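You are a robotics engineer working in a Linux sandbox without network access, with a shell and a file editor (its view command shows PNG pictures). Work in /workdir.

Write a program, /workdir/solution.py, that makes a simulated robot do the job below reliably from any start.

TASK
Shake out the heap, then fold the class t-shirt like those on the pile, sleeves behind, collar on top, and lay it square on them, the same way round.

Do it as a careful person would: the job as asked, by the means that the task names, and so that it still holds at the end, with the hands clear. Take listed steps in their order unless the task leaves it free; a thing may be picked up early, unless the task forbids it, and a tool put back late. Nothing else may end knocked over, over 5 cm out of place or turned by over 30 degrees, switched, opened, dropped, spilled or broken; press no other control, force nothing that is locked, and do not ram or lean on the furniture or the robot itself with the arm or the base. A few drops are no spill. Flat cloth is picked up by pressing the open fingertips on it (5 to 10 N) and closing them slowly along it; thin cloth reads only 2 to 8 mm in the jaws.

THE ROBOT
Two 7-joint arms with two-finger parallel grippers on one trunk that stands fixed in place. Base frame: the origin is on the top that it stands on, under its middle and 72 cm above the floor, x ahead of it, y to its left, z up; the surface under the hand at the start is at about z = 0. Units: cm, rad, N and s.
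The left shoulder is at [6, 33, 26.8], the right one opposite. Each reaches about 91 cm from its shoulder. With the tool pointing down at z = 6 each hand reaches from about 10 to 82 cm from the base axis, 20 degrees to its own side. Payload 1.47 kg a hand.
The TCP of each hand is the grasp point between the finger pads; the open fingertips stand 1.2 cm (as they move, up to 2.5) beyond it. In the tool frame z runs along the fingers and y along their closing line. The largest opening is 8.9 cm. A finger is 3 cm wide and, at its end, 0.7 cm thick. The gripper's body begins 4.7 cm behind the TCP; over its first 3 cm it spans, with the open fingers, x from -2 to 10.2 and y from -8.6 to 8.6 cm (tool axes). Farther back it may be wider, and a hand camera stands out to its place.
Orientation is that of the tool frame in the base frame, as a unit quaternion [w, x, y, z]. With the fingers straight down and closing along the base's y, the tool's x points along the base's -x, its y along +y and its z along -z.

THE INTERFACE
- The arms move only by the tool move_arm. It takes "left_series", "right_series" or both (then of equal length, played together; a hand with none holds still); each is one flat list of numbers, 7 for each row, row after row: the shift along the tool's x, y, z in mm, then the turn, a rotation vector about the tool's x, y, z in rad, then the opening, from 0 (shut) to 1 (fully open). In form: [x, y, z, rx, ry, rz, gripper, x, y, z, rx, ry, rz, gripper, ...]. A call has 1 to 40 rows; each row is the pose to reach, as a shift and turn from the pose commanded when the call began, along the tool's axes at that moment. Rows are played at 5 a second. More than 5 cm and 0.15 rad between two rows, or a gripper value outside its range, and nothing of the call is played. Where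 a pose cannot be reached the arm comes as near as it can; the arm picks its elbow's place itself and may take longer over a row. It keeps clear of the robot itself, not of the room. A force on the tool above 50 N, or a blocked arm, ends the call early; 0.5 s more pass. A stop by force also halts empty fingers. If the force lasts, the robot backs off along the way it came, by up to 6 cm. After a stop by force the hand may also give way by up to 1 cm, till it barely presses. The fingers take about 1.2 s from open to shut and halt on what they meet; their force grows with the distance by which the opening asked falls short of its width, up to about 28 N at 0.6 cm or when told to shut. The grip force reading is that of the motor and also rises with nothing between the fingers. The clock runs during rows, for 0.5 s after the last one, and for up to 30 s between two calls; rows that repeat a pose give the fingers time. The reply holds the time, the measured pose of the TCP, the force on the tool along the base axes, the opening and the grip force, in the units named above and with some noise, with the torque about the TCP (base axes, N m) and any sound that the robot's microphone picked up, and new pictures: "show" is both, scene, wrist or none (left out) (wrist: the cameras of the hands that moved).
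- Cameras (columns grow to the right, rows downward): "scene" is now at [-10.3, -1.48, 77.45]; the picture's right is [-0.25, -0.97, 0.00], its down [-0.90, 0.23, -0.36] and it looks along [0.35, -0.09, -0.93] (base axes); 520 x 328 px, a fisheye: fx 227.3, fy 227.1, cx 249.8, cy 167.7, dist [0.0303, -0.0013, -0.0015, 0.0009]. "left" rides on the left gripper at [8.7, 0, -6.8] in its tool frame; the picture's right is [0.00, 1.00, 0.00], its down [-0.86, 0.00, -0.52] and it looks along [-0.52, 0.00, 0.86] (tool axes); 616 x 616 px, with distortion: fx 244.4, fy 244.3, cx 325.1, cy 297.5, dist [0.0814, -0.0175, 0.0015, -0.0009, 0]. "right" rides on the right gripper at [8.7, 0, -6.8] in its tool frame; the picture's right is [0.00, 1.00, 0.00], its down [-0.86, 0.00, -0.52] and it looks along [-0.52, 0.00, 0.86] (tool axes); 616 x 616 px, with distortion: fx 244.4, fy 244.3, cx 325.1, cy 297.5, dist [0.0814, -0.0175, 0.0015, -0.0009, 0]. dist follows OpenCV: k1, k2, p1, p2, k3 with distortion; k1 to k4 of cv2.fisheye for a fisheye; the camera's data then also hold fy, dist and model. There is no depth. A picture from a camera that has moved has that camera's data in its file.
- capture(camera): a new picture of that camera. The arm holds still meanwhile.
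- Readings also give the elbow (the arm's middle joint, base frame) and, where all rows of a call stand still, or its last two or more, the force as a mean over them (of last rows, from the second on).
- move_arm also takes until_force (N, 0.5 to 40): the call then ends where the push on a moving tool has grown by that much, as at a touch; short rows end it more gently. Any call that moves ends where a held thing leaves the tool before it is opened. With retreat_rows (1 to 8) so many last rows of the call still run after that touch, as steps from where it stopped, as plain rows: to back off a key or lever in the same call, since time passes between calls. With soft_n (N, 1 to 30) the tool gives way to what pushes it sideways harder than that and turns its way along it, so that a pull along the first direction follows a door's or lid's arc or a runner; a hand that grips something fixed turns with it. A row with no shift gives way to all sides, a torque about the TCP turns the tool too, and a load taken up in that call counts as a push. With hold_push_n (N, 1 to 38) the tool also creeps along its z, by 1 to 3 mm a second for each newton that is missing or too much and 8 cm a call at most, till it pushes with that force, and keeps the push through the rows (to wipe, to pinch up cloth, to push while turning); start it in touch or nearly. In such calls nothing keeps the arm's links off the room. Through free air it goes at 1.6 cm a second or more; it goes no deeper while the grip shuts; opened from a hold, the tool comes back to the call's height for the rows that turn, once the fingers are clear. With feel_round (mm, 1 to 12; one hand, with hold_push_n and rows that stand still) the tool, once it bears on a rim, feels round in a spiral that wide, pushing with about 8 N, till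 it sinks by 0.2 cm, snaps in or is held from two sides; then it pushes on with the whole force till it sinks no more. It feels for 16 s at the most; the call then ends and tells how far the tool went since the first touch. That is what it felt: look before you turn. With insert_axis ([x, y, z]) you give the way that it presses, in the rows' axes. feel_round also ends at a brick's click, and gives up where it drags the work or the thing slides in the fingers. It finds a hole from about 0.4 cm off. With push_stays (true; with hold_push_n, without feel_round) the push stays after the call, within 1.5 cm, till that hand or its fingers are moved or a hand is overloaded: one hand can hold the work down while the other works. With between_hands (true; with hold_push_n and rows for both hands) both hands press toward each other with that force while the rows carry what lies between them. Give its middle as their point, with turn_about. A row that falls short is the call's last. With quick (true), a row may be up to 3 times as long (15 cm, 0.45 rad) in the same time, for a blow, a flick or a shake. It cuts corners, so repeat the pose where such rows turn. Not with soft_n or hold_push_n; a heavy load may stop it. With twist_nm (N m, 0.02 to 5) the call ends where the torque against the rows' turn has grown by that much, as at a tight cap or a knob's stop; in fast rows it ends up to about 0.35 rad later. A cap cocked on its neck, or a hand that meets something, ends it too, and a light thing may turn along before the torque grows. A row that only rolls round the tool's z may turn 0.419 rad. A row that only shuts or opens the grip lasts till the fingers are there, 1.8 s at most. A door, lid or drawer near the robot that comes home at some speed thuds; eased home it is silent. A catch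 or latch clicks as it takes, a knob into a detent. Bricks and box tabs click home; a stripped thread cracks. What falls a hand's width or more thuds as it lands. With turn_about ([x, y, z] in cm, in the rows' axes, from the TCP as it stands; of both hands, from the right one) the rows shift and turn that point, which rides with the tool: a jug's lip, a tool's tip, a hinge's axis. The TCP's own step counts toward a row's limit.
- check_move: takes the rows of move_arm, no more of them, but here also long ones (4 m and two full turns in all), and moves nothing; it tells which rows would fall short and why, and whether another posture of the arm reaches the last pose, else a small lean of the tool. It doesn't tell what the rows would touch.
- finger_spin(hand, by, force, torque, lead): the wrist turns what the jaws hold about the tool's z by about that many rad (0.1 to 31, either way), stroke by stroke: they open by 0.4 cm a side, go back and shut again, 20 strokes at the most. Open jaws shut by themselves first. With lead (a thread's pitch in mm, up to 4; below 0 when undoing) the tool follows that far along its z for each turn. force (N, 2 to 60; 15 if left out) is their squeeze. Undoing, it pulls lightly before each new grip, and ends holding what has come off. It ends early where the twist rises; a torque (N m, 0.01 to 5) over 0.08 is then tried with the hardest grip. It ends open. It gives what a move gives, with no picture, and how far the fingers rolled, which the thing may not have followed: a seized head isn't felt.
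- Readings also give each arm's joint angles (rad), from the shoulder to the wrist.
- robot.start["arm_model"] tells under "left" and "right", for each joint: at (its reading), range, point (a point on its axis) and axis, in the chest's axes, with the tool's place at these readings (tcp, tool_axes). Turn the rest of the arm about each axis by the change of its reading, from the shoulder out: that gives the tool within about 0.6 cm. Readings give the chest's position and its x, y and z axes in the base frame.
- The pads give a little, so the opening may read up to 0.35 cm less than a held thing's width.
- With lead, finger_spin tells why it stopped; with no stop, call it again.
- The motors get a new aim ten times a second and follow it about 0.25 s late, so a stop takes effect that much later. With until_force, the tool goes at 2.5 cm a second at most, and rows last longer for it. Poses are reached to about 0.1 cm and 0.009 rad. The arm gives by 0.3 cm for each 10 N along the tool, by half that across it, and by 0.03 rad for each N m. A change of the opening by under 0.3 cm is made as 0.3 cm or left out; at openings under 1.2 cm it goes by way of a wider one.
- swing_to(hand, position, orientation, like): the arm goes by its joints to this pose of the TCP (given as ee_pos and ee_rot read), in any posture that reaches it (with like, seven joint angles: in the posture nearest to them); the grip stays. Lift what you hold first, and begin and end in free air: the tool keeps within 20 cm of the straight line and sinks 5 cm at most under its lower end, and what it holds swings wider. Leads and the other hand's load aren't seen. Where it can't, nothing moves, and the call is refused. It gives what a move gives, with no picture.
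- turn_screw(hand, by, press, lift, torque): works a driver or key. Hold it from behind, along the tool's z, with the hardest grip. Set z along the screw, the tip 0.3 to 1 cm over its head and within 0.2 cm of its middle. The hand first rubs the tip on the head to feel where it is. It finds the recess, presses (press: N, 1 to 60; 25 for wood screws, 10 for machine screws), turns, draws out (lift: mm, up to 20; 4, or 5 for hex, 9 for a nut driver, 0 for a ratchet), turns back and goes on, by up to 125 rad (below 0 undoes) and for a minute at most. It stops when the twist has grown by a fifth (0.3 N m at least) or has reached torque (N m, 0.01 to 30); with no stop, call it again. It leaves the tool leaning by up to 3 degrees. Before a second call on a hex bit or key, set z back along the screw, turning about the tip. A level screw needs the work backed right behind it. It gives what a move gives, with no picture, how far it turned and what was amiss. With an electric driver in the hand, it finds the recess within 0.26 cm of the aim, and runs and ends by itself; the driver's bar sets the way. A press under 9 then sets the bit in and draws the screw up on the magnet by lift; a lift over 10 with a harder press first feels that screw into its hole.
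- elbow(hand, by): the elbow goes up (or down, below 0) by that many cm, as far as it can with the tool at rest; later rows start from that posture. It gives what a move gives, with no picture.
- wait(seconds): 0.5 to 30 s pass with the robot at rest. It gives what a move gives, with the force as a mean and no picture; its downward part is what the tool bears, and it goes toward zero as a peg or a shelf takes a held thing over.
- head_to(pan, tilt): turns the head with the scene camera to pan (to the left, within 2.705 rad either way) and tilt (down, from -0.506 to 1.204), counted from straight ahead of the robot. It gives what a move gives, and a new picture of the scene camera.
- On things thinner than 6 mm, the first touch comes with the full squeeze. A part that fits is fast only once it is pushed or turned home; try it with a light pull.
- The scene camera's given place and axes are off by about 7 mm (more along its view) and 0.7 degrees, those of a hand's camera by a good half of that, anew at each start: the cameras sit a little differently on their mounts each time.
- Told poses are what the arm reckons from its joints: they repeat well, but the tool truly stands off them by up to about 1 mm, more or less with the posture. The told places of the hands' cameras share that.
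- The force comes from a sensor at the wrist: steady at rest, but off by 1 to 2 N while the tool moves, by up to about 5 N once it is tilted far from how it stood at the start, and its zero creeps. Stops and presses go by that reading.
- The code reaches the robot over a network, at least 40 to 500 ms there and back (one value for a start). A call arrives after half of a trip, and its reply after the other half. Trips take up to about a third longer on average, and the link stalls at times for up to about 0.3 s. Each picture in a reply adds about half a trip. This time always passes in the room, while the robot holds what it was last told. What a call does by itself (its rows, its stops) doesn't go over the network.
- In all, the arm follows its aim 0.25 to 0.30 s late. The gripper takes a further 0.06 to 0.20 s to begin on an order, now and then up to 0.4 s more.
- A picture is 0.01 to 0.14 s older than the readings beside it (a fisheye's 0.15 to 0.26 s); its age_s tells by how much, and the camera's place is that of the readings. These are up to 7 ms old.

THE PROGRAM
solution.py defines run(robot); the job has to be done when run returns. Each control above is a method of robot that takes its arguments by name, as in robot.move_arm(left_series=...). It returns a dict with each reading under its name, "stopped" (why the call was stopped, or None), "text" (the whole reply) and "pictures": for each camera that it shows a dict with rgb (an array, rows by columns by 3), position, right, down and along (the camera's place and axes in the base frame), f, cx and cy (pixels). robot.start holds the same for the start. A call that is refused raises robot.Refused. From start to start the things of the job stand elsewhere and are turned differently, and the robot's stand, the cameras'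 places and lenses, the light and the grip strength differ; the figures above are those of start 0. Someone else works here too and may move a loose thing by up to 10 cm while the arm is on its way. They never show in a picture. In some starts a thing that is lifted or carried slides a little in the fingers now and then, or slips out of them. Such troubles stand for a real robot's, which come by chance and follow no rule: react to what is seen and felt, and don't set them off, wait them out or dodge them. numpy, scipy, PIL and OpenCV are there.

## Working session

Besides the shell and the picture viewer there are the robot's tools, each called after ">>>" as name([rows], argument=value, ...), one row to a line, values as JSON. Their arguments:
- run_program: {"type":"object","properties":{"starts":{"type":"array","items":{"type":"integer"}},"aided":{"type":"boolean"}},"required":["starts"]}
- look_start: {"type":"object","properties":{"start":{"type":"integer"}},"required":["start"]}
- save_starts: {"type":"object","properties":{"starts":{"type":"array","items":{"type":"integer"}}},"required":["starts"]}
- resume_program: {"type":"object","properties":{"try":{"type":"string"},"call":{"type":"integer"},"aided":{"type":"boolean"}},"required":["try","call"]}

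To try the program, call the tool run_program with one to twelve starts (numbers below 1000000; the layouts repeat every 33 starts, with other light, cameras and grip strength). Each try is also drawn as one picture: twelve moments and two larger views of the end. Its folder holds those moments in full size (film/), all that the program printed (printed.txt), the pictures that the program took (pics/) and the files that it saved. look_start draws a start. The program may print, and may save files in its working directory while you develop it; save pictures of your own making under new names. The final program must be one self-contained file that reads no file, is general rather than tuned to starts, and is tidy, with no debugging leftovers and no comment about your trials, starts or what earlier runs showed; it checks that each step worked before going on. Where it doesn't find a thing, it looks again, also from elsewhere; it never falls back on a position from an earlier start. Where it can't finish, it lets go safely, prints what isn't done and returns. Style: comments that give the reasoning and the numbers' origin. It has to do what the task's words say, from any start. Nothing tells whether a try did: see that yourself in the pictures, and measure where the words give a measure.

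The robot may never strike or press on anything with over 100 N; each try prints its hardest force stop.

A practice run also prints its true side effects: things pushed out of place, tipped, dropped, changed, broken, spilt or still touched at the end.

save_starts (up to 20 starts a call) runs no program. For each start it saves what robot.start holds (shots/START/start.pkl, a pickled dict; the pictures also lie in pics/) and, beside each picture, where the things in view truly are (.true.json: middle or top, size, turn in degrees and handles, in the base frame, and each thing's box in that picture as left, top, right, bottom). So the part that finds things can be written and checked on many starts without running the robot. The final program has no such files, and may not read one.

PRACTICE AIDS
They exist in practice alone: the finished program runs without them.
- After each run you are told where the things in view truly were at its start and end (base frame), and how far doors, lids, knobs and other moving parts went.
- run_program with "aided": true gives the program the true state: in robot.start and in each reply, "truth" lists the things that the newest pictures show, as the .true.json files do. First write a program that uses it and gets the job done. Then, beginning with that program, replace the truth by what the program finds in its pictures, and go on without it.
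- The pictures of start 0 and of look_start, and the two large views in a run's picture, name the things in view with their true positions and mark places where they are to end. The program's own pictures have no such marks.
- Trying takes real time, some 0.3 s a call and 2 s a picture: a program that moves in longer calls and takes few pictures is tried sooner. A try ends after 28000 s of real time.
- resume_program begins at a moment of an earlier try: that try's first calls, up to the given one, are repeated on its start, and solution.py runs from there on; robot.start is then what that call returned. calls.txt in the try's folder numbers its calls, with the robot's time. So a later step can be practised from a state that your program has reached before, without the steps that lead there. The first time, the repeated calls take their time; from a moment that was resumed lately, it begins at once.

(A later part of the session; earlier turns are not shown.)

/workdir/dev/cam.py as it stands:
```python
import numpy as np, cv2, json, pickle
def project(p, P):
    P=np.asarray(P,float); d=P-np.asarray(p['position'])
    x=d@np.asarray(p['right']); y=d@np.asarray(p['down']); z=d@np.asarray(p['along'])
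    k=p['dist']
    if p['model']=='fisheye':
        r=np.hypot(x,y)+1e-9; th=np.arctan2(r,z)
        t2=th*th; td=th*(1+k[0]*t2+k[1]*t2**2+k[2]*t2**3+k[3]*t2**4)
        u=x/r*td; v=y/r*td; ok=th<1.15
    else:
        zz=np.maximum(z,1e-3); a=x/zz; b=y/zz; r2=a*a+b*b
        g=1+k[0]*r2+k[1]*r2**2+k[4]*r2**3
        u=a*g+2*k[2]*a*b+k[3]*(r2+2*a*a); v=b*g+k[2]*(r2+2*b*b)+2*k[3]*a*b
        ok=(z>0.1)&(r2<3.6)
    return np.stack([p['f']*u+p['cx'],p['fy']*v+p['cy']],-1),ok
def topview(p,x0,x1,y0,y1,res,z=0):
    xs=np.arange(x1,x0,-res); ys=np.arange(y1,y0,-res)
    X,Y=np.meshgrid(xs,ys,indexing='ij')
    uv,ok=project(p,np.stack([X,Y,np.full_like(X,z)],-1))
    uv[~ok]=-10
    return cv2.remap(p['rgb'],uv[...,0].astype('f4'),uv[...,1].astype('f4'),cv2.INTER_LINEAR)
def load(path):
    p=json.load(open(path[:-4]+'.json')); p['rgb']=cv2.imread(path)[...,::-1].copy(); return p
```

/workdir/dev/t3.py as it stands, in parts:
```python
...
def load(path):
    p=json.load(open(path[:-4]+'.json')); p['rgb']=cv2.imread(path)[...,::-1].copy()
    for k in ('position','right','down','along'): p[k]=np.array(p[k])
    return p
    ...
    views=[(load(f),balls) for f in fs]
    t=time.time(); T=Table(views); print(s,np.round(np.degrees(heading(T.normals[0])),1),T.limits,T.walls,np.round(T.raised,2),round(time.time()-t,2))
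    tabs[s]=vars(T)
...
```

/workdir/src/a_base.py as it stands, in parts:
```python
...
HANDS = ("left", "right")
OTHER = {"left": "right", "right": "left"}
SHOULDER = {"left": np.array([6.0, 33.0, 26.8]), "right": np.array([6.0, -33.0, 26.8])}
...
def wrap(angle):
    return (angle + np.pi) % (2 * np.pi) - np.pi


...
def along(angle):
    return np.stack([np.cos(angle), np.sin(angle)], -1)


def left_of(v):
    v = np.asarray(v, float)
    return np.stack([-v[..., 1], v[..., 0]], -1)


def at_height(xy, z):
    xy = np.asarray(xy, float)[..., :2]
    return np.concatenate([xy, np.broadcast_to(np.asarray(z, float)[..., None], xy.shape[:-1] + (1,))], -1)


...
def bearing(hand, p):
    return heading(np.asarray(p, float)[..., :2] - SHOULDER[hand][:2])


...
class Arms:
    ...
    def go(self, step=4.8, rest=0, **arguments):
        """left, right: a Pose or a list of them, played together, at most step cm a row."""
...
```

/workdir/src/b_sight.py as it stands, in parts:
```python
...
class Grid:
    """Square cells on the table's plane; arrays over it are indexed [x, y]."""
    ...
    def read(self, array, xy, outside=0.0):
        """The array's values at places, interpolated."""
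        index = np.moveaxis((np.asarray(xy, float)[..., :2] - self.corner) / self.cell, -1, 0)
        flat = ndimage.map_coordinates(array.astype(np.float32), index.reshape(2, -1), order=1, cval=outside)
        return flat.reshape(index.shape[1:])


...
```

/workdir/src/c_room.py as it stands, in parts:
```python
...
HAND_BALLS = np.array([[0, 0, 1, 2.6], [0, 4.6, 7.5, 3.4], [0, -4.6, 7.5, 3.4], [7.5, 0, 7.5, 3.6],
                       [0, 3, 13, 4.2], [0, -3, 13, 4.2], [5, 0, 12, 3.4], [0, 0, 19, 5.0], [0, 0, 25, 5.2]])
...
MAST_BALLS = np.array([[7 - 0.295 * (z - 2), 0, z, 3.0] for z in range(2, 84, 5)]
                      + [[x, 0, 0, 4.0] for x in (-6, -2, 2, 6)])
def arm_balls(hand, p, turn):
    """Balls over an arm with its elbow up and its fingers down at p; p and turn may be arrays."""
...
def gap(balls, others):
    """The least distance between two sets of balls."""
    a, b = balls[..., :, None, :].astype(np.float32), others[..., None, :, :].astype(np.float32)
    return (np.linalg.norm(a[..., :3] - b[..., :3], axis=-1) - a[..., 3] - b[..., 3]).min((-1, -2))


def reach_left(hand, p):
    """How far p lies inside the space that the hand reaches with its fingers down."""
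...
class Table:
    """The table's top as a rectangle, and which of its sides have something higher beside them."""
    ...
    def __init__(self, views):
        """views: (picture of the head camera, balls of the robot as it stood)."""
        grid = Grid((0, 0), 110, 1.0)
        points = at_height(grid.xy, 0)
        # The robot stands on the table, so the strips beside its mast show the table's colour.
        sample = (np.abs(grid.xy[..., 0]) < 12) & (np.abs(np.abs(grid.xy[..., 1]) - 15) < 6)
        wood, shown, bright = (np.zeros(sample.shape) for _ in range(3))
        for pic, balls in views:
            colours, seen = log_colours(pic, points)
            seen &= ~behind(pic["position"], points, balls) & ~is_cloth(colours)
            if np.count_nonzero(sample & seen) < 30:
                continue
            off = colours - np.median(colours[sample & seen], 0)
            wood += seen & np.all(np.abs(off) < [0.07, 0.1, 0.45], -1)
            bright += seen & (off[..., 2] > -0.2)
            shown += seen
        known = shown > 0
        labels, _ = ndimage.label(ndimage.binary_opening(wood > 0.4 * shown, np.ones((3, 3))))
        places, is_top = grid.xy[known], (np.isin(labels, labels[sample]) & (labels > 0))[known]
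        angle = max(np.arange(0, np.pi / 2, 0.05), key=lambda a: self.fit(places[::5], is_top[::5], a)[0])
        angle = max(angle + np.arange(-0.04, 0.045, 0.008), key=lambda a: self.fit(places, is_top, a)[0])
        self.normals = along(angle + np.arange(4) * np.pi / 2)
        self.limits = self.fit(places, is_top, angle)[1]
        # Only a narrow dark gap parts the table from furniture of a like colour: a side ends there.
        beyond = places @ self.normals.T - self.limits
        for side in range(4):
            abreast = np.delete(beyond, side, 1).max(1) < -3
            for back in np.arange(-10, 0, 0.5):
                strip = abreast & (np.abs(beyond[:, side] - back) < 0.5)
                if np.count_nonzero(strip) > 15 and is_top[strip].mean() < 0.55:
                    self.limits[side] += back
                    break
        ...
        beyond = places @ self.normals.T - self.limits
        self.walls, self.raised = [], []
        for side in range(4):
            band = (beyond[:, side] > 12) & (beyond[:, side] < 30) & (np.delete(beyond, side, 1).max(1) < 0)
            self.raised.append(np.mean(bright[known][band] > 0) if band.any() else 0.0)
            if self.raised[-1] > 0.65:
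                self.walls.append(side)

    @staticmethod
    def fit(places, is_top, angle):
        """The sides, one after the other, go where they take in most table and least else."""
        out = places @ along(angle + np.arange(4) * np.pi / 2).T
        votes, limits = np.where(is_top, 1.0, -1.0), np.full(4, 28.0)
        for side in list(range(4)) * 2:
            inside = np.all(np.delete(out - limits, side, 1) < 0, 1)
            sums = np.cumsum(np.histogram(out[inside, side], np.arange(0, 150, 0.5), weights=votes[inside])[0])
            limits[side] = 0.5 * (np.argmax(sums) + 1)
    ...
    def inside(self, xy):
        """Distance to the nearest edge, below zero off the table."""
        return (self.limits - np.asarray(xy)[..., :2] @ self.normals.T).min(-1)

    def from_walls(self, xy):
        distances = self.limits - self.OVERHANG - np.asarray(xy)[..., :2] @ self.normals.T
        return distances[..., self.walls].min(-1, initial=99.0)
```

View /workdir/v/a.jpg

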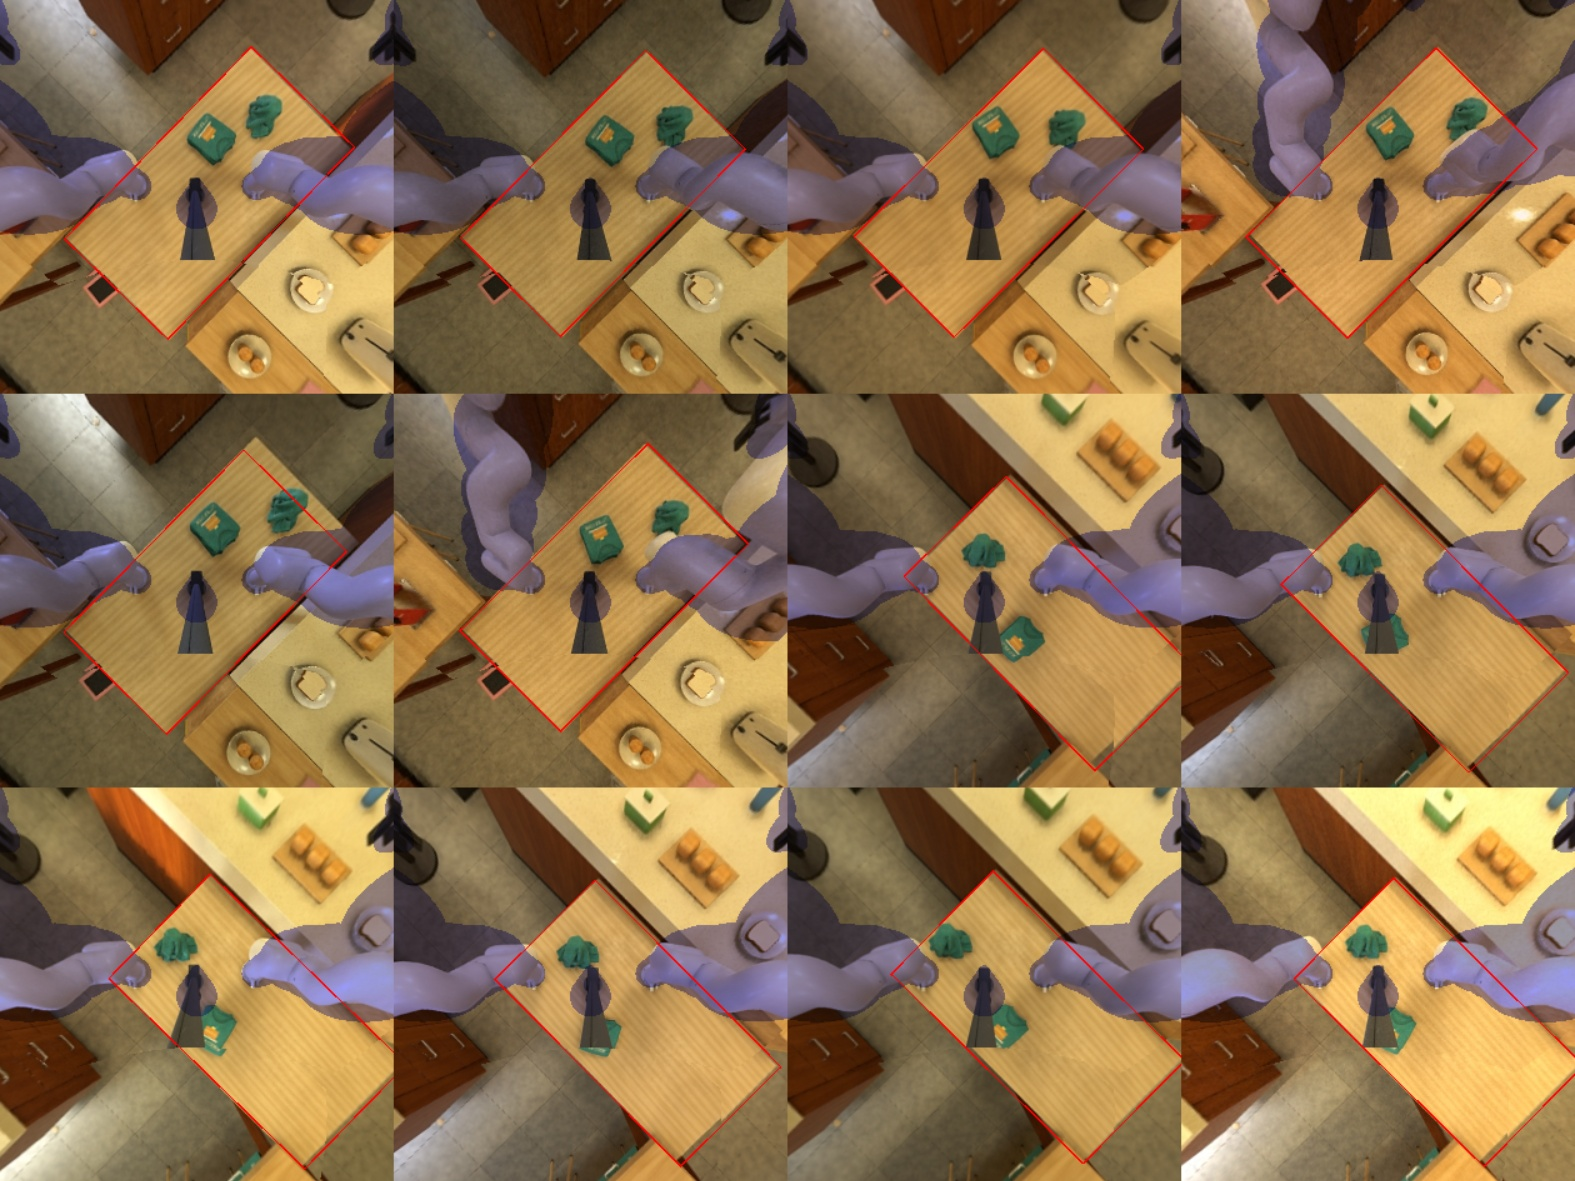

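```bash
cd /workdir && sed -i 's/& ~is_cloth(colours)$/\& ~ndimage.binary_dilation(is_cloth(colours), iterations=3)/' src/c_room.py && cat >> src/c_room.py <<'EOF'


# ---------------------------------------------------------------- finding room

class Frame:
    """A place and heading on the table, or arrays of them; local points are (ahead, to the left, up)."""

    def __init__(self, origin, angle):
        self.origin, self.angle = np.asarray(origin, float)[..., :2], np.asarray(angle, float)

    def __getitem__(self, which):
        return Frame(self.origin[which], self.angle[which])

    def place(self, local):
        local = np.asarray(local, float)
        spread = (...,) + (None,) * (local.ndim - 1) + (slice(None),)
        ahead = along(self.angle)[spread]
        xy = self.origin[spread] + ahead * local[..., :1] + left_of(ahead) * local[..., 1:2]
        return xy if local.shape[-1] == 2 else at_height(xy, local[..., 2])

    def local(self, xy):
        off, ahead = np.asarray(xy, float)[..., :2] - self.origin, along(self.angle)
        return np.stack([off @ ahead, off @ left_of(ahead)], -1)


class Room:
    """Margins in cm: above zero, a hand or a piece of cloth has room where it is to go."""

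    def __init__(self, table):
        self.table, self.pile = table, None

    def for_arm(self, hand, p, turn, balls):
        radius, bottom = balls[..., 3], balls[..., 2] - balls[..., 3]
        # Over a wall the edge is free from 22 cm up; farther in, things may stand up to 42 cm.
        wall = self.table.from_walls(balls) - radius + np.interp(bottom, [20, 24, 40, 44], [0, 10, 12, 60])
        on_hand = balls[..., :len(HAND_BALLS), :]
        return np.minimum.reduce([wall[..., :-4].min(-1), gap(balls[..., :-4, :], MAST_BALLS),
                                  gap(on_hand, balls[..., -4:, :]) + 1, reach_left(hand, p),
                                  (2.85 - np.abs(turn - bearing(hand, p))) * 20])  # the last joint's range

    def for_arms(self, ways, turns):
        """ways, turns: {hand: array}, of equal shape."""
        balls = {h: arm_balls(h, ways[h], turns[h]) for h in ways}
        margins = [self.for_arm(h, ways[h], turns[h], balls[h]) for h in ways]
        if len(ways) == 2:
            margins.append(gap(balls["left"], balls["right"]))
        else:
            (hand,) = ways
            margins.append(gap(balls[hand], np.array([[*SHOULDER[OTHER[hand]][:2], z, 9] for z in (5, 17, 29)])))
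        return np.minimum.reduce(margins)

    def for_cloth(self, xy):
        """Cloth stays on the table, off the robot's feet and off the pile."""
        margins = [self.table.inside(xy), self.table.from_walls(xy) + Table.OVERHANG - 1,
                   np.hypot(xy[..., 0] - np.clip(xy[..., 0], -6, 6), xy[..., 1]) - 4.5]
        margins += [np.linalg.norm(xy - SHOULDER[h][:2], axis=-1) - 7 for h in HANDS]
        if self.pile is not None:
            margins.append(np.linalg.norm(xy - self.pile, axis=-1) - 16)
        return np.minimum.reduce(margins)

    def for_stage(self, frames, options):
        """The best margin among options, each {hand: (local way, heading of the camera in the frame)}."""
        margins = []
        for option in options:
            ways = {h: frames.place(way) for h, (way, _) in option.items()}
            turns = {}
            for h, (_, turn) in option.items():
                facing = bearing(h, ways[h]).mean(-1, keepdims=True)
                turns[h] = facing + wrap(frames.angle[..., None] + turn - facing)
            margins.append(self.for_arms(ways, turns).min(-1))
        return np.array(margins)

    def best_frame(self, cloth, stages, middle, within, enough=3.0, cost=None):
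        """Where a piece of work has most room: cloth's local outline and the stages of the hands."""
        def rate(frames):
            penalty = cost(frames) if cost else np.zeros(len(frames.angle))
            margin = np.minimum(self.for_cloth(frames.place(cloth)).min(-1) + 1, enough)
            for options in stages:
                keep = np.argsort(penalty - margin, kind="stable")[:1500]
                keep = keep[margin[keep] > margin.max() - 8]
                frames, penalty = frames[keep], penalty[keep]
                margin = np.minimum(margin[keep], self.for_stage(frames, options).max(0))
            order = np.argsort(penalty - margin, kind="stable")
            return frames[order], margin[order]

        def spread(middles, angles, shifts, turns):
            off = np.stack(np.meshgrid(shifts, shifts, turns, indexing="ij"), -1).reshape(-1, 3)
            angles = (angles[:, None] + off[:, 2]).ravel()
            return Frame((middles[:, None] + off[:, :2]).reshape(-1, 2) - Frame((0, 0), angles).place(heart), angles)

        heart = np.mean(cloth, 0)
        frames, _ = rate(spread(np.array([middle[:2]], float), np.zeros(1),
                                np.arange(-within, within + 1, 4.0), np.arange(0, 2 * np.pi, np.pi / 12)))
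        frames, margin = rate(spread(frames[:8].place(heart), frames.angle[:8], [-1.4, 0, 1.4], [-0.1, -0.05, 0, 0.05, 0.1]))
        return frames[0], float(margin[0])
EOF
cat > dev/t4.py <<'EOF'
import sys,glob,json,re,time,pickle,itertools
exec(''.join(open(f).read() for f in sorted(glob.glob('src/[abc]_*.py'))))
tabs=pickle.load(open('dev/tabs.pkl','rb'))
def room(s):
    T=Table.__new__(Table); T.__dict__.update(tabs[s]); R=Room(T)
    R.pile=np.array(json.loads(re.search(r'"folded class t-shirt", "centre": (\[.*?\])',open(glob.glob(f'shots/{s}/pics/000_scene.true.json')[0]).read())[1])[:2]) if s in (0,2,7,11,14,28) else np.array([-23,-8.])
    return R
def outline(pts,step=5):
    pts=np.array(pts,float); pts=np.r_[pts,pts[::-1]*[1,-1]]
    return np.concatenate([np.linspace(a,b,max(1,int(np.linalg.norm(b-a)/step)),endpoint=False) for a,b in zip(pts,np.roll(pts,-1,0))])
Q=np.pi/2
def two(w1,w2,t1,t2,swap=True):
    o=[{'left':(w1,a),'right':(w2,b)} for a in t1 for b in t2]
    if swap: o+=[{'left':(w2,b),'right':(w1,a)} for a in t1 for b in t2]
    return o
def sym(w,b): return [(a,b,z) for a,z in w]
def sides(ah,close):
    return [two([(7,s*21,2.7),(7,-s*2,3)],[(ah,s*13.5,2.7),(ah,s*5.4,3)],close[0],close[1]) for s in (1,-1)]
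def sides1(ah,close):
    return [[{h:(w,t)} for h in HANDS for t in close[0]] for s in (1,-1) for w in ([(7,s*21,2.7),(7,-s*2,3)],[(ah,s*13.5,2.7),(ah,s*5.4,3)])]
G=outline([(0,4),(3,15),(7,23),(15,20),(15,15),(23,15)])
Fl=outline([(0,4),(3,15),(7,23),(15,20),(15,15),(40,15)])
def hold(w,ch): return two(sym(w,ch*13.5),sym(w,-ch*13.5),(Q,-Q),(Q,-Q),False)
for s in (0,1,6,10,20,25):
    R=room(s); mid=(-28,3) if s==0 else (26,-4)
    for name,cl,w,ah in (('G1',G,[(-2,42),(25,15),(7,3)],21),('F1',Fl,[(-2,42),(38.5,3)],38.5)):
        o=f'{s} {name}'
        for ch in (1,-1):
            for sd in (sides(ah,((0,2*Q),(0,2*Q))),sides1(ah,((0,Q,2*Q,-Q),))):
                t=time.time(); f,m=R.best_frame(cl,[hold(w,ch)]+sd,mid,20,enough=6)
                o+=f' | {m:5.1f} {np.round(f.origin)} {np.degrees(wrap(f.angle)):4.0f} {time.time()-t:.0f}s'
        print(o)
EOF
python dev/t3.py | sed -n 5p; python dev/t4.py
```

```text
14 45.4 [36.5 69.  44.5 73. ] [2] [0.41 0.   0.95 0.  ] 0.37
0 G1 |  -0.7 [-38.   1.]   15 2s |   2.5 [-35.  -2.]   12 2s |  -1.4 [-7.  1.] -132 2s |   2.2 [-16.   2.]  165 2s
0 F1 |  -0.3 [-28.  -2.]    6 2s |  -0.3 [-28.  -2.]    6 1s |   0.2 [  2. -16.]  126 2s |   0.9 [ 1. 17.] -126 1s
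1 G1 |   0.1 [13. -5.]   30 2s |   4.2 [19. -8.]   27 2s |   0.7 [40.  8.] -156 2s |   3.4 [37.  1.] -171 2s
1 F1 |  -0.9 [14.  8.]  -42 2s |  -0.4 [ 17. -24.]   69 2s |  -0.2 [30.  7.] -168 2s |  -0.5 [30.  6.] -171 2s
6 G1 |   0.1 [13. -5.]   30 2s |   3.7 [16. -5.]   24 2s |   0.3 [38. 10.] -159 2s |   3.5 [36.  6.] -165 2s
6 F1 |  -1.4 [15. 22.]  -93 2s |  -1.4 [10. 20.]  -96 2s |  -0.2 [30.  7.] -168 2s |  -0.5 [30.  6.] -171 2s
10 G1 |   0.1 [13.  8.]  -24 2s |   0.8 [12. -4.]   30 2s |   0.1 [37. -6.]  159 2s |   2.2 [35. -7.]  159 2s
10 F1 |  -1.4 [15. 22.]  -93 2s |  -1.4 [ 11. -10.]   45 2s |  -0.2 [30.  7.] -168 2s |  -0.5 [30.  6.] -171 2s
20 G1 |   0.1 [13. -5.]   30 2s |   3.3 [15. -5.]   21 2s |   0.3 [38. 10.] -159 2s |   4.0 [37. -5.]  168 1s
20 F1 |  -0.8 [ 11. -11.]   36 2s |  -0.8 [ 12. -11.]   36 2s |  -0.2 [30.  7.] -168 3s |  -0.5 [30.  6.] -171 2s
25 G1 |   0.1 [13. -5.]   30 3s |   3.2 [14. -5.]   24 2s |   0.1 [33. -3.]  177 3s |   2.8 [35.  7.] -159 2s
25 F1 |  -1.3 [10. 10.]  -42 2s |  -1.3 [10. 10.]  -42 2s |  -0.2 [30.  7.] -168 2s |  -0.5 [30.  6.] -171 2s
```

```bash
cd /workdir && python - <<'EOF'
s=open('src/c_room.py').read()
a=s.index('        # Only a narrow dark gap'); b=s.index('    @staticmethod')
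s=s[:a]+'''        self.walls = []
        beyond = places @ self.normals.T - self.limits
        for side in range(4):
            abreast, out = np.delete(beyond, side, 1).max(1) < -3, beyond[:, side]
            # Floor and cupboard fronts are dark. A higher top is bright, and from the head it
            # appears some 15 cm farther out than it stands.
            band = abreast & (out > 12) & (out < 30)
            if band.any() and np.mean(bright[known][band] > 0) > 0.7:
                self.walls.append(side)
                # Only a narrow dark gap parts it from the table, and its colour may be much the same.
                for back in np.arange(-10, 0, 0.5):
                    strip = abreast & (np.abs(out - back) < 0.5)
                    if np.count_nonzero(strip) > 15 and is_top[strip].mean() < 0.55:
                        self.limits[side] += back
                        break

'''+s[b:]
open('src/c_room.py','w').write(s)
s=open('dev/t3.py').read().replace("np.round(T.raised,2),","")
open('dev/t3.py','w').write(s)
s=open('dev/t4.py').read()
s=s.replace("def hold(","def fill(o,L): return np.r_[o,[(a,b) for a in np.arange(5,L-2,6) for b in (-9,-3,3,9)]]\nG=fill(G,23);Fl=fill(Fl,40)\ndef hold(")
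open('dev/t4.py','w').write(s)
EOF
python dev/t3.py; python dev/t4.py
```

```text
0 45.8 [36.5 68.5 44.  81.5] [2] 0.55
2 45.4 [35.5 67.5 43.  81. ] [2] 0.53
7 44.3 [35.5 67.5 44.  82. ] [2] 0.52
11 44.9 [36. 68. 44. 82.] [2] 0.52
14 45.4 [36.5 69.  44.5 83. ] [2] 0.54
28 44.9 [35.5 67.5 44.  81. ] [2] 0.5
1 44.3 [ 37.   26.5 115.5  53.5] [3] 0.54
10 44.9 [ 40.5  36.  108.   43. ] [3] 0.54
6 45.8 [ 37.5  32.  115.   49.5] [3] 0.53
17 44.8 [ 40.5  36.  108.   43. ] [3] 0.56
20 45.4 [ 41.   32.5 110.   48.5] [3] 0.55
25 45.4 [ 35.5  31.  114.   48.5] [3] 0.54
0 G1 |  -0.8 [-40.  -1.]   18 2s |   2.7 [-36.  -2.]   12 2s |  -1.6 [-8.  0.] -129 2s |   2.3 [-16.   2.]  162 2s
0 F1 |  -0.8 [-27.   1.]   -3 1s |  -0.8 [-27.   1.]   -3 1s |  -0.9 [-5. -7.]  153 1s |  -0.4 [-6.  0.]  165 1s
1 G1 |   0.1 [15. -9.]   30 1s |   4.0 [16. -6.]   24 1s |   0.6 [40.  9.] -156 2s |   3.4 [38.  5.] -162 1s
1 F1 |  -1.0 [13.  8.]  -36 2s |  -0.5 [ 16. -25.]   69 1s |  -1.0 [31. -0.] -180 2s |  -0.6 [41.  6.] -129 2s
6 G1 |   0.1 [18. -2.]   42 2s |   3.7 [16. -5.]   24 2s |   0.3 [39. 10.] -159 2s |   3.6 [36.  6.] -162 2s
6 F1 |  -1.4 [5. 6.]  -21 3s |  -1.4 [ 13. -16.]   36 2s |  -1.0 [31. -0.] -180 3s |  -1.0 [31. -0.] -180 2s
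10 G1 |   0.1 [14.  9.]  -30 2s |   1.0 [12. -4.]   24 1s |   0.1 [38. -3.]  165 2s |   2.0 [35. -5.]  162 1s
10 F1 |  -1.8 [ 6. 21.]  -90 2s |  -1.3 [ 12. -10.]   48 2s |  -1.0 [31. -0.] -180 2s |  -1.0 [31. -0.] -180 2s
20 G1 |   0.1 [18. -2.]   42 1s |   3.5 [15. -6.]   27 1s |   0.4 [ 39. -10.]  153 2s |   4.0 [36. -5.]  168 2s
20 F1 |  -0.7 [ 12. -11.]   39 3s |  -0.7 [ 12. -11.]   39 2s |  -0.9 [ 13. -10.]   42 3s |  -0.9 [ 13. -10.]   42 3s
25 G1 |   0.1 [18. -2.]   42 2s |   3.2 [15. -6.]   27 2s |   0.1 [36. -2.]  177 2s |   2.7 [35.  6.] -162 2s
25 F1 |  -1.7 [10. 11.]  -39 2s |  -1.7 [10. 11.]  -39 2s |  -1.0 [31. -0.] -180 2s |  -1.0 [31. -0.] -180 2s
```

```bash
cd /workdir && python - <<'EOF'
s=open('src/c_room.py').read()
s=s.replace('''        margins = [self.table.inside(xy), self.table.from_walls(xy) + Table.OVERHANG - 1,
                   np.hypot(xy[..., 0] - np.clip(xy[..., 0], -6, 6), xy[..., 1]) - 4.5]
''','''        from_foot = np.hypot(xy[..., 0] - np.clip(xy[..., 0], -6, 6), xy[..., 1]) - 4.5
        margins = [self.table.inside(xy), self.table.from_walls(xy) + Table.OVERHANG - 1,
                   np.minimum(from_foot, 4 * from_foot)]  # the foot is narrow, but cloth cannot pass through it
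''')
open('src/c_room.py','w').write(s)
s=open('dev/t4.py').read()
s=s[:s.index("for s in (0,1,6")]
open('dev/pl.py','w').write(s+'''
def draw(R,items,k=4):
    g=Grid((0,0),80,1/k); im=np.full(g.xy.shape[:2]+(3,),60,'u1'); im[R.table.inside(g.xy)>0]=(120,170,200); im[R.table.from_walls(g.xy)<0]=(200,200,200)
    im[(R.for_cloth(g.xy)<0)&(R.table.inside(g.xy)>0)]=(90,90,90)
    im=im[::-1,::-1].copy()
    for pts,c in items:
        for p in np.reshape(pts,(-1,np.shape(pts)[-1])): cv2.circle(im,(int((80-p[1])*k),int((80-p[0])*k)),2,c,-1)
    return im
''')
EOF
cat > dev/t4.py <<'EOF'
exec(open('dev/pl.py').read())
ims=[]
for s in (0,1,10,25):
    R=room(s); mid=(-28,3) if s==0 else (26,-4)
    for name,cl,w,ah in (('G1',G,[(-2,42),(25,15),(7,3)],21),('F1',Fl,[(-2,42),(38.5,3)],38.5)):
        for ch in (1,-1):
            st=[hold(w,ch)]+sides1(ah,((0,Q,2*Q,-Q),))
            f,m=R.best_frame(cl,st,mid,24,enough=6)
            print(s,name,ch,f'{m:5.1f} {np.round(f.origin)} {np.degrees(wrap(f.angle)):4.0f}',np.round([R.for_cloth(f.place(cl)).min()]+[R.for_stage(f,o).max() for o in st],1))
            ims.append(draw(R,[(f.place(cl),(0,120,0))],2.4))
cv2.imwrite('v/a.jpg',np.vstack([np.hstack(ims[i:i+4]) for i in range(0,16,4)]))
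EOF
python dev/t4.py
```

```text
0 G1 1   2.7 [-36.  -2.]   12 [2.2 2.8 5.4 6.9 2.7 3. ]
0 G1 -1   2.3 [-16.   2.]  162 [6.3 2.3 3.  3.9 4.5 4.3]
0 F1 1  -4.5 [-18.  -7.]  126 [-0.6 -4.5 -1.5  2.2  3.6 -4.1]
0 F1 -1  -1.4 [-10.   2.]  165 [ 1.4 -1.4  1.  -1.4  2.2 -1.3]
1 G1 1   4.0 [16. -6.]   24 [ 3.   4.4  5.  14.4  6.8  9.4]
1 G1 -1   3.4 [38.  5.] -162 [2.6 3.4 6.7 6.5 5.9 4.3]
1 F1 1  -1.0 [ 19. -24.]   75 [-2.  -0.9  1.6  4.2 -0.4 17.7]
1 F1 -1  -0.6 [41.  6.] -129 [ 3.7 -0.4 -0.6  0.4  9.1 -0.6]
10 G1 1   0.7 [20. -3.]   60 [ 2.   1.4  1.1  2.4  0.7 11.6]
10 G1 -1   2.0 [35. -5.]  162 [1.7 2.2 2.7 2.  9.5 4.5]
10 F1 1  -3.4 [-20.  27.]  -15 [-4.4 -2.8  0.3  1.3  1.5  1.7]
10 F1 -1  -1.3 [ 32. -12.]  114 [-1.7 -1.3  2.3 -1.3  2.5  2.3]
25 G1 1   3.2 [15. -6.]   27 [ 2.2  3.7  3.5 12.   3.5  6.3]
25 G1 -1   2.7 [35.  6.] -162 [2.  2.7 4.1 3.9 3.1 2.7]
25 F1 1  -3.0 [ 12. -18.]   33 [-2.9 -2.6 -1.7 13.1 -3.  -2.5]
25 F1 -1  -1.1 [34. 11.] -117 [ 1.2 -0.9  1.4 -0.9  3.9 -1.1]
```

View /workdir/v/a.jpg

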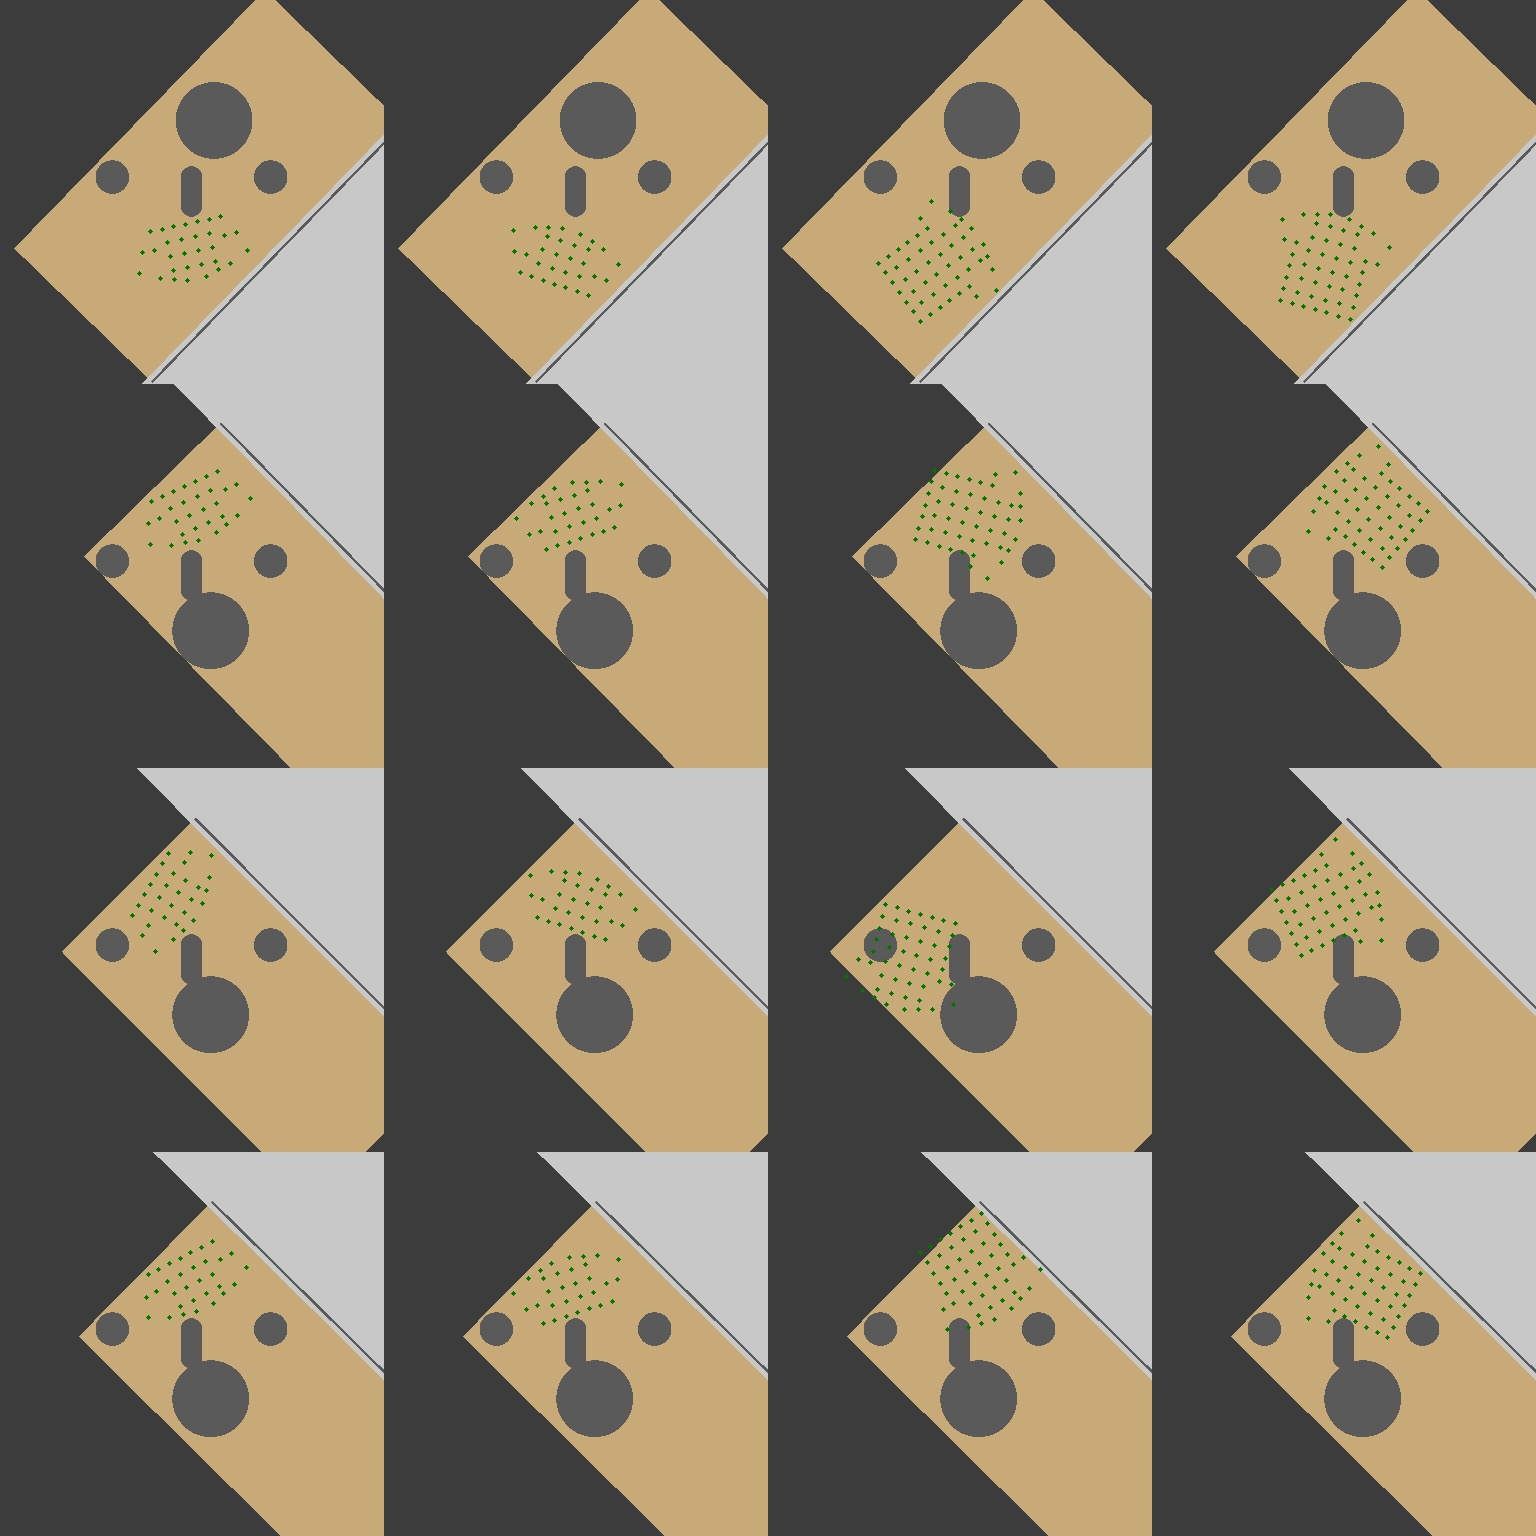

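```bash
cd /workdir && python - <<'EOF'
import sys,glob; sys.path.insert(0,'/workdir/dev')
from cam import *
ims=[]
for f in ['runs/008_start11/pics/013_right.png','runs/008_start11/pics/012_right.png','runs/008_start1/pics/007_scene.png','runs/008_start1/pics/008_scene.png']:
    p=load(f); print(np.round(p['position'],1))
    im=topview(p,-25,25,-25,25,.125,0)[...,::-1].copy()
    for k in range(40,400,80): im[:,k]=255; im[k]=255
    ims.append(im)
a=np.hstack(ims)
b=np.hstack([cv2.resize(cv2.imread(f),(800,800)) for f in ['runs/008_start11/pics/013_right.png','shots/11/pics/000_left.png']])
cv2.imwrite('/workdir/v/a.jpg',np.vstack([a,b]))
EOF
```

```text
Traceback (most recent call last):
  File "<stdin>", line 5, in <module>
  File "/workdir/dev/cam.py", line 23, in load
    p=json.load(open(path[:-4]+'.json')); p['rgb']=cv2.imread(path)[...,::-1].copy(); return p
                ~~~~^^^^^^^^^^^^^^^^^^^
FileNotFoundError: [Errno 2] No such file or directory: 'runs/008_start11/pics/013_right.json'
```

View /workdir/v/a.jpg

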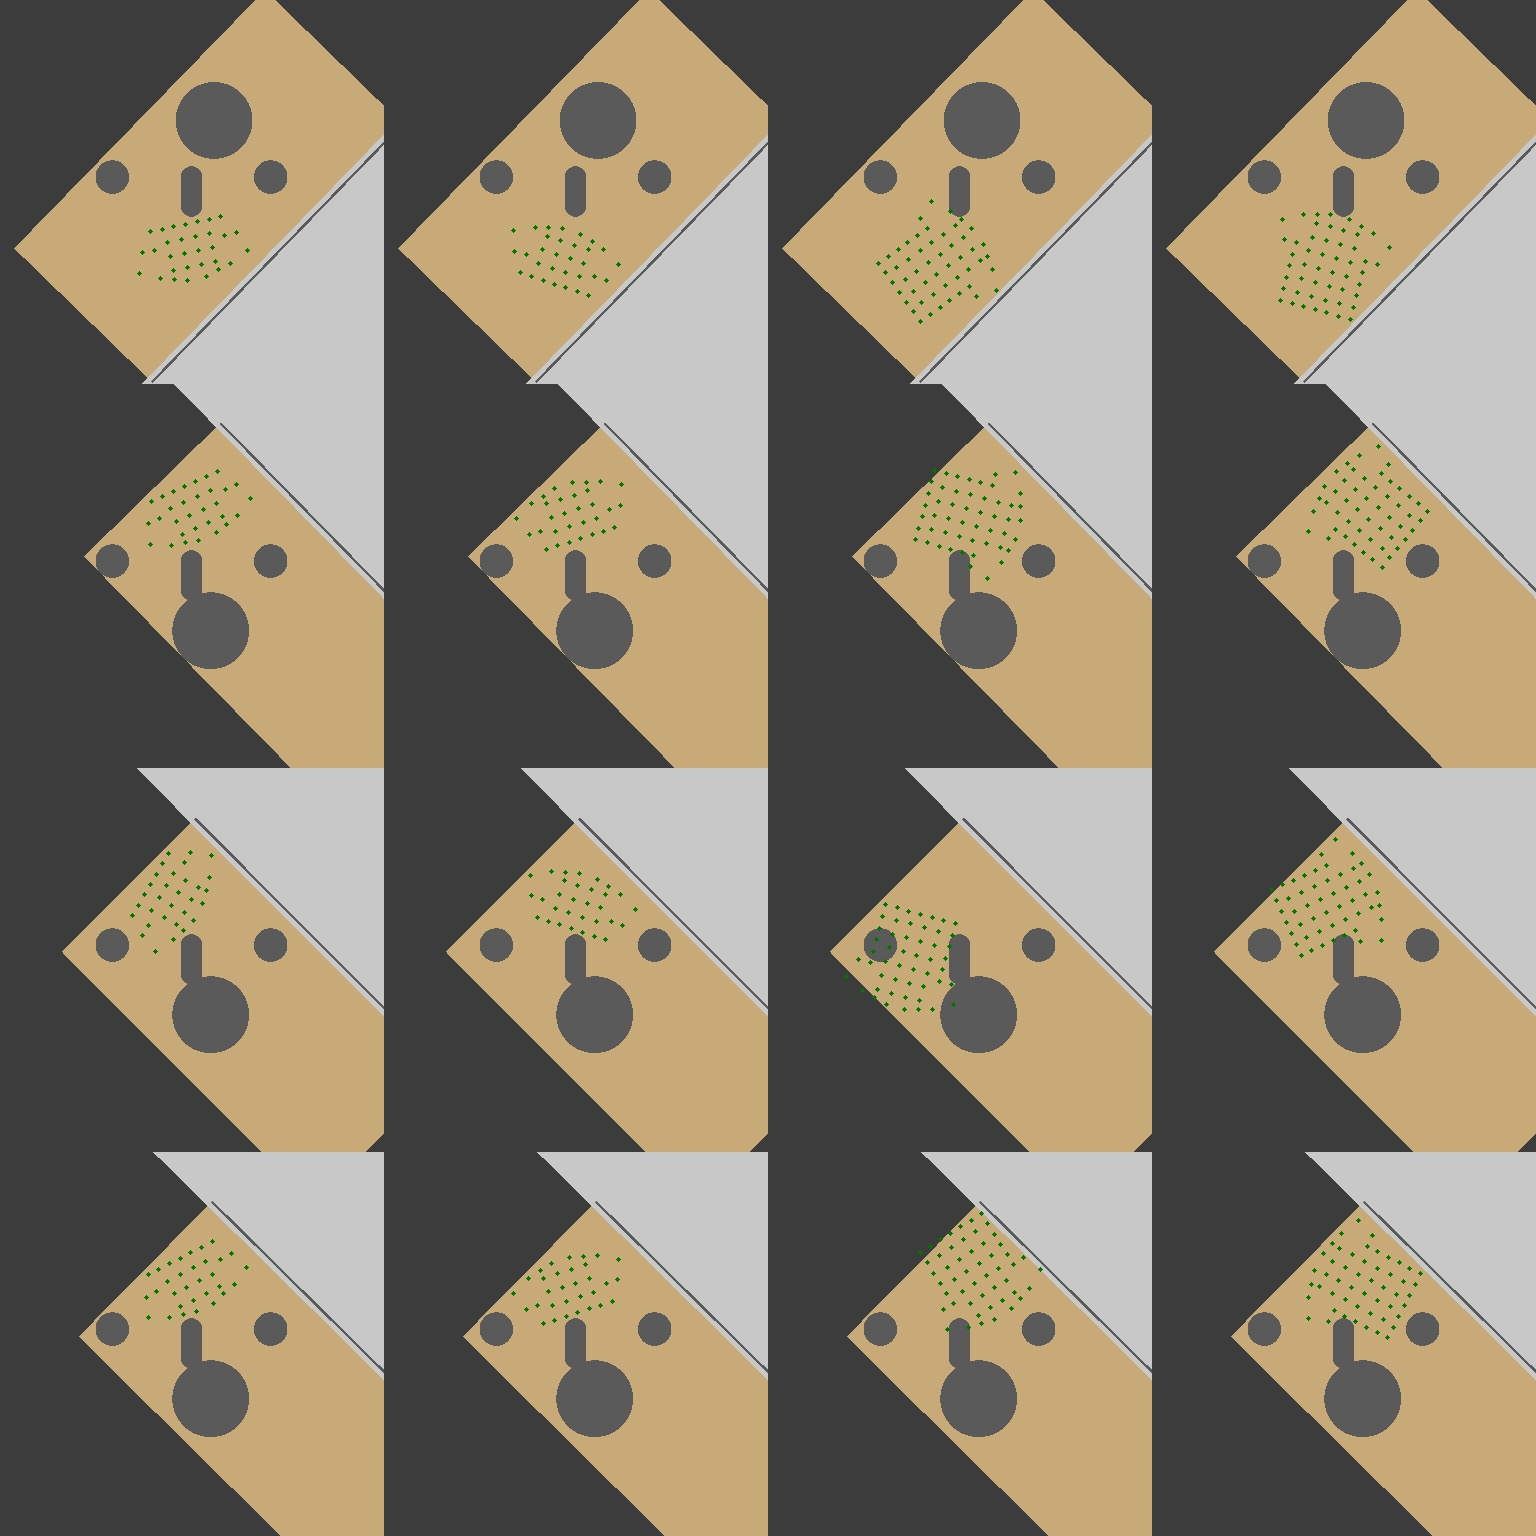

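```bash
cd /workdir && rm v/a.jpg; python - <<'EOF'
import sys,glob; sys.path.insert(0,'/workdir/dev')
from cam import *
ims=[]
w=sorted(glob.glob('runs/008_start11/pics/*_right.png'))
for f in [w[-1],'runs/008_start11/pics/002_scene.png','runs/008_start1/pics/007_scene.png']:
    p=load(f); print(f,np.round(p['position'],1))
    im=topview(p,-25,25,-25,25,.125,0)[...,::-1].copy()
    for k in range(40,400,80): im[:,k]=255; im[k]=255
    ims.append(im)
a=np.hstack(ims)
b=np.hstack([cv2.resize(cv2.imread(f)[a0:a1,b0:b1],(600,600)) for f,a0,a1,b0,b1 in [(w[-1],330,610,0,280),('runs/008_start11/pics/002_scene.png',228,328,240,340)]])
cv2.imwrite('/workdir/v/a.jpg',np.vstack([a,b]))
EOF
```

```text
runs/008_start11/pics/014_right.png [ 48.7 -14.4  41.6]
runs/008_start11/pics/002_scene.png [-19.5   4.8  77.5]Traceback (most recent call last):
  File "<stdin>", line 6, in <module>
  File "/workdir/dev/cam.py", line 23, in load
    p=json.load(open(path[:-4]+'.json')); p['rgb']=cv2.imread(path)[...,::-1].copy(); return p
                ~~~~^^^^^^^^^^^^^^^^^^^
FileNotFoundError: [Errno 2] No such file or directory: 'runs/008_start1/pics/007_scene.json'
```

View /workdir/v/a.jpg

```text
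The path /workdir/v/a.jpg does not exist. Please provide a valid path.
```

```bash
cd /workdir && python - <<'EOF'
import sys,glob; sys.path.insert(0,'/workdir/dev')
from cam import *
ims=[]
w=sorted(glob.glob('runs/008_start11/pics/*_right.png')); s=sorted(glob.glob('runs/008_start11/pics/*_scene.png'))
for f in [w[-1],s[2],s[3]]:
    p=load(f); print(f,np.round(p['position'],1))
    im=topview(p,-25,25,-25,25,.125,0)[...,::-1].copy()
    for k in range(40,400,80): im[:,k]=255; im[k]=255
    ims.append(im)
a=np.hstack(ims)
b=np.hstack([cv2.resize(cv2.imread(f)[a0:a1,b0:b1],(600,600)) for f,a0,a1,b0,b1 in [(w[-1],330,610,0,280),(s[2],228,328,240,340)]])
cv2.imwrite('/workdir/v/a.jpg',np.vstack([a,b]))
EOF
```

```text
runs/008_start11/pics/014_right.png [ 48.7 -14.4  41.6]
runs/008_start11/pics/002_scene.png [-19.5   4.8  77.5]
runs/008_start11/pics/003_scene.png [-19.5  -4.8  77.5]
```

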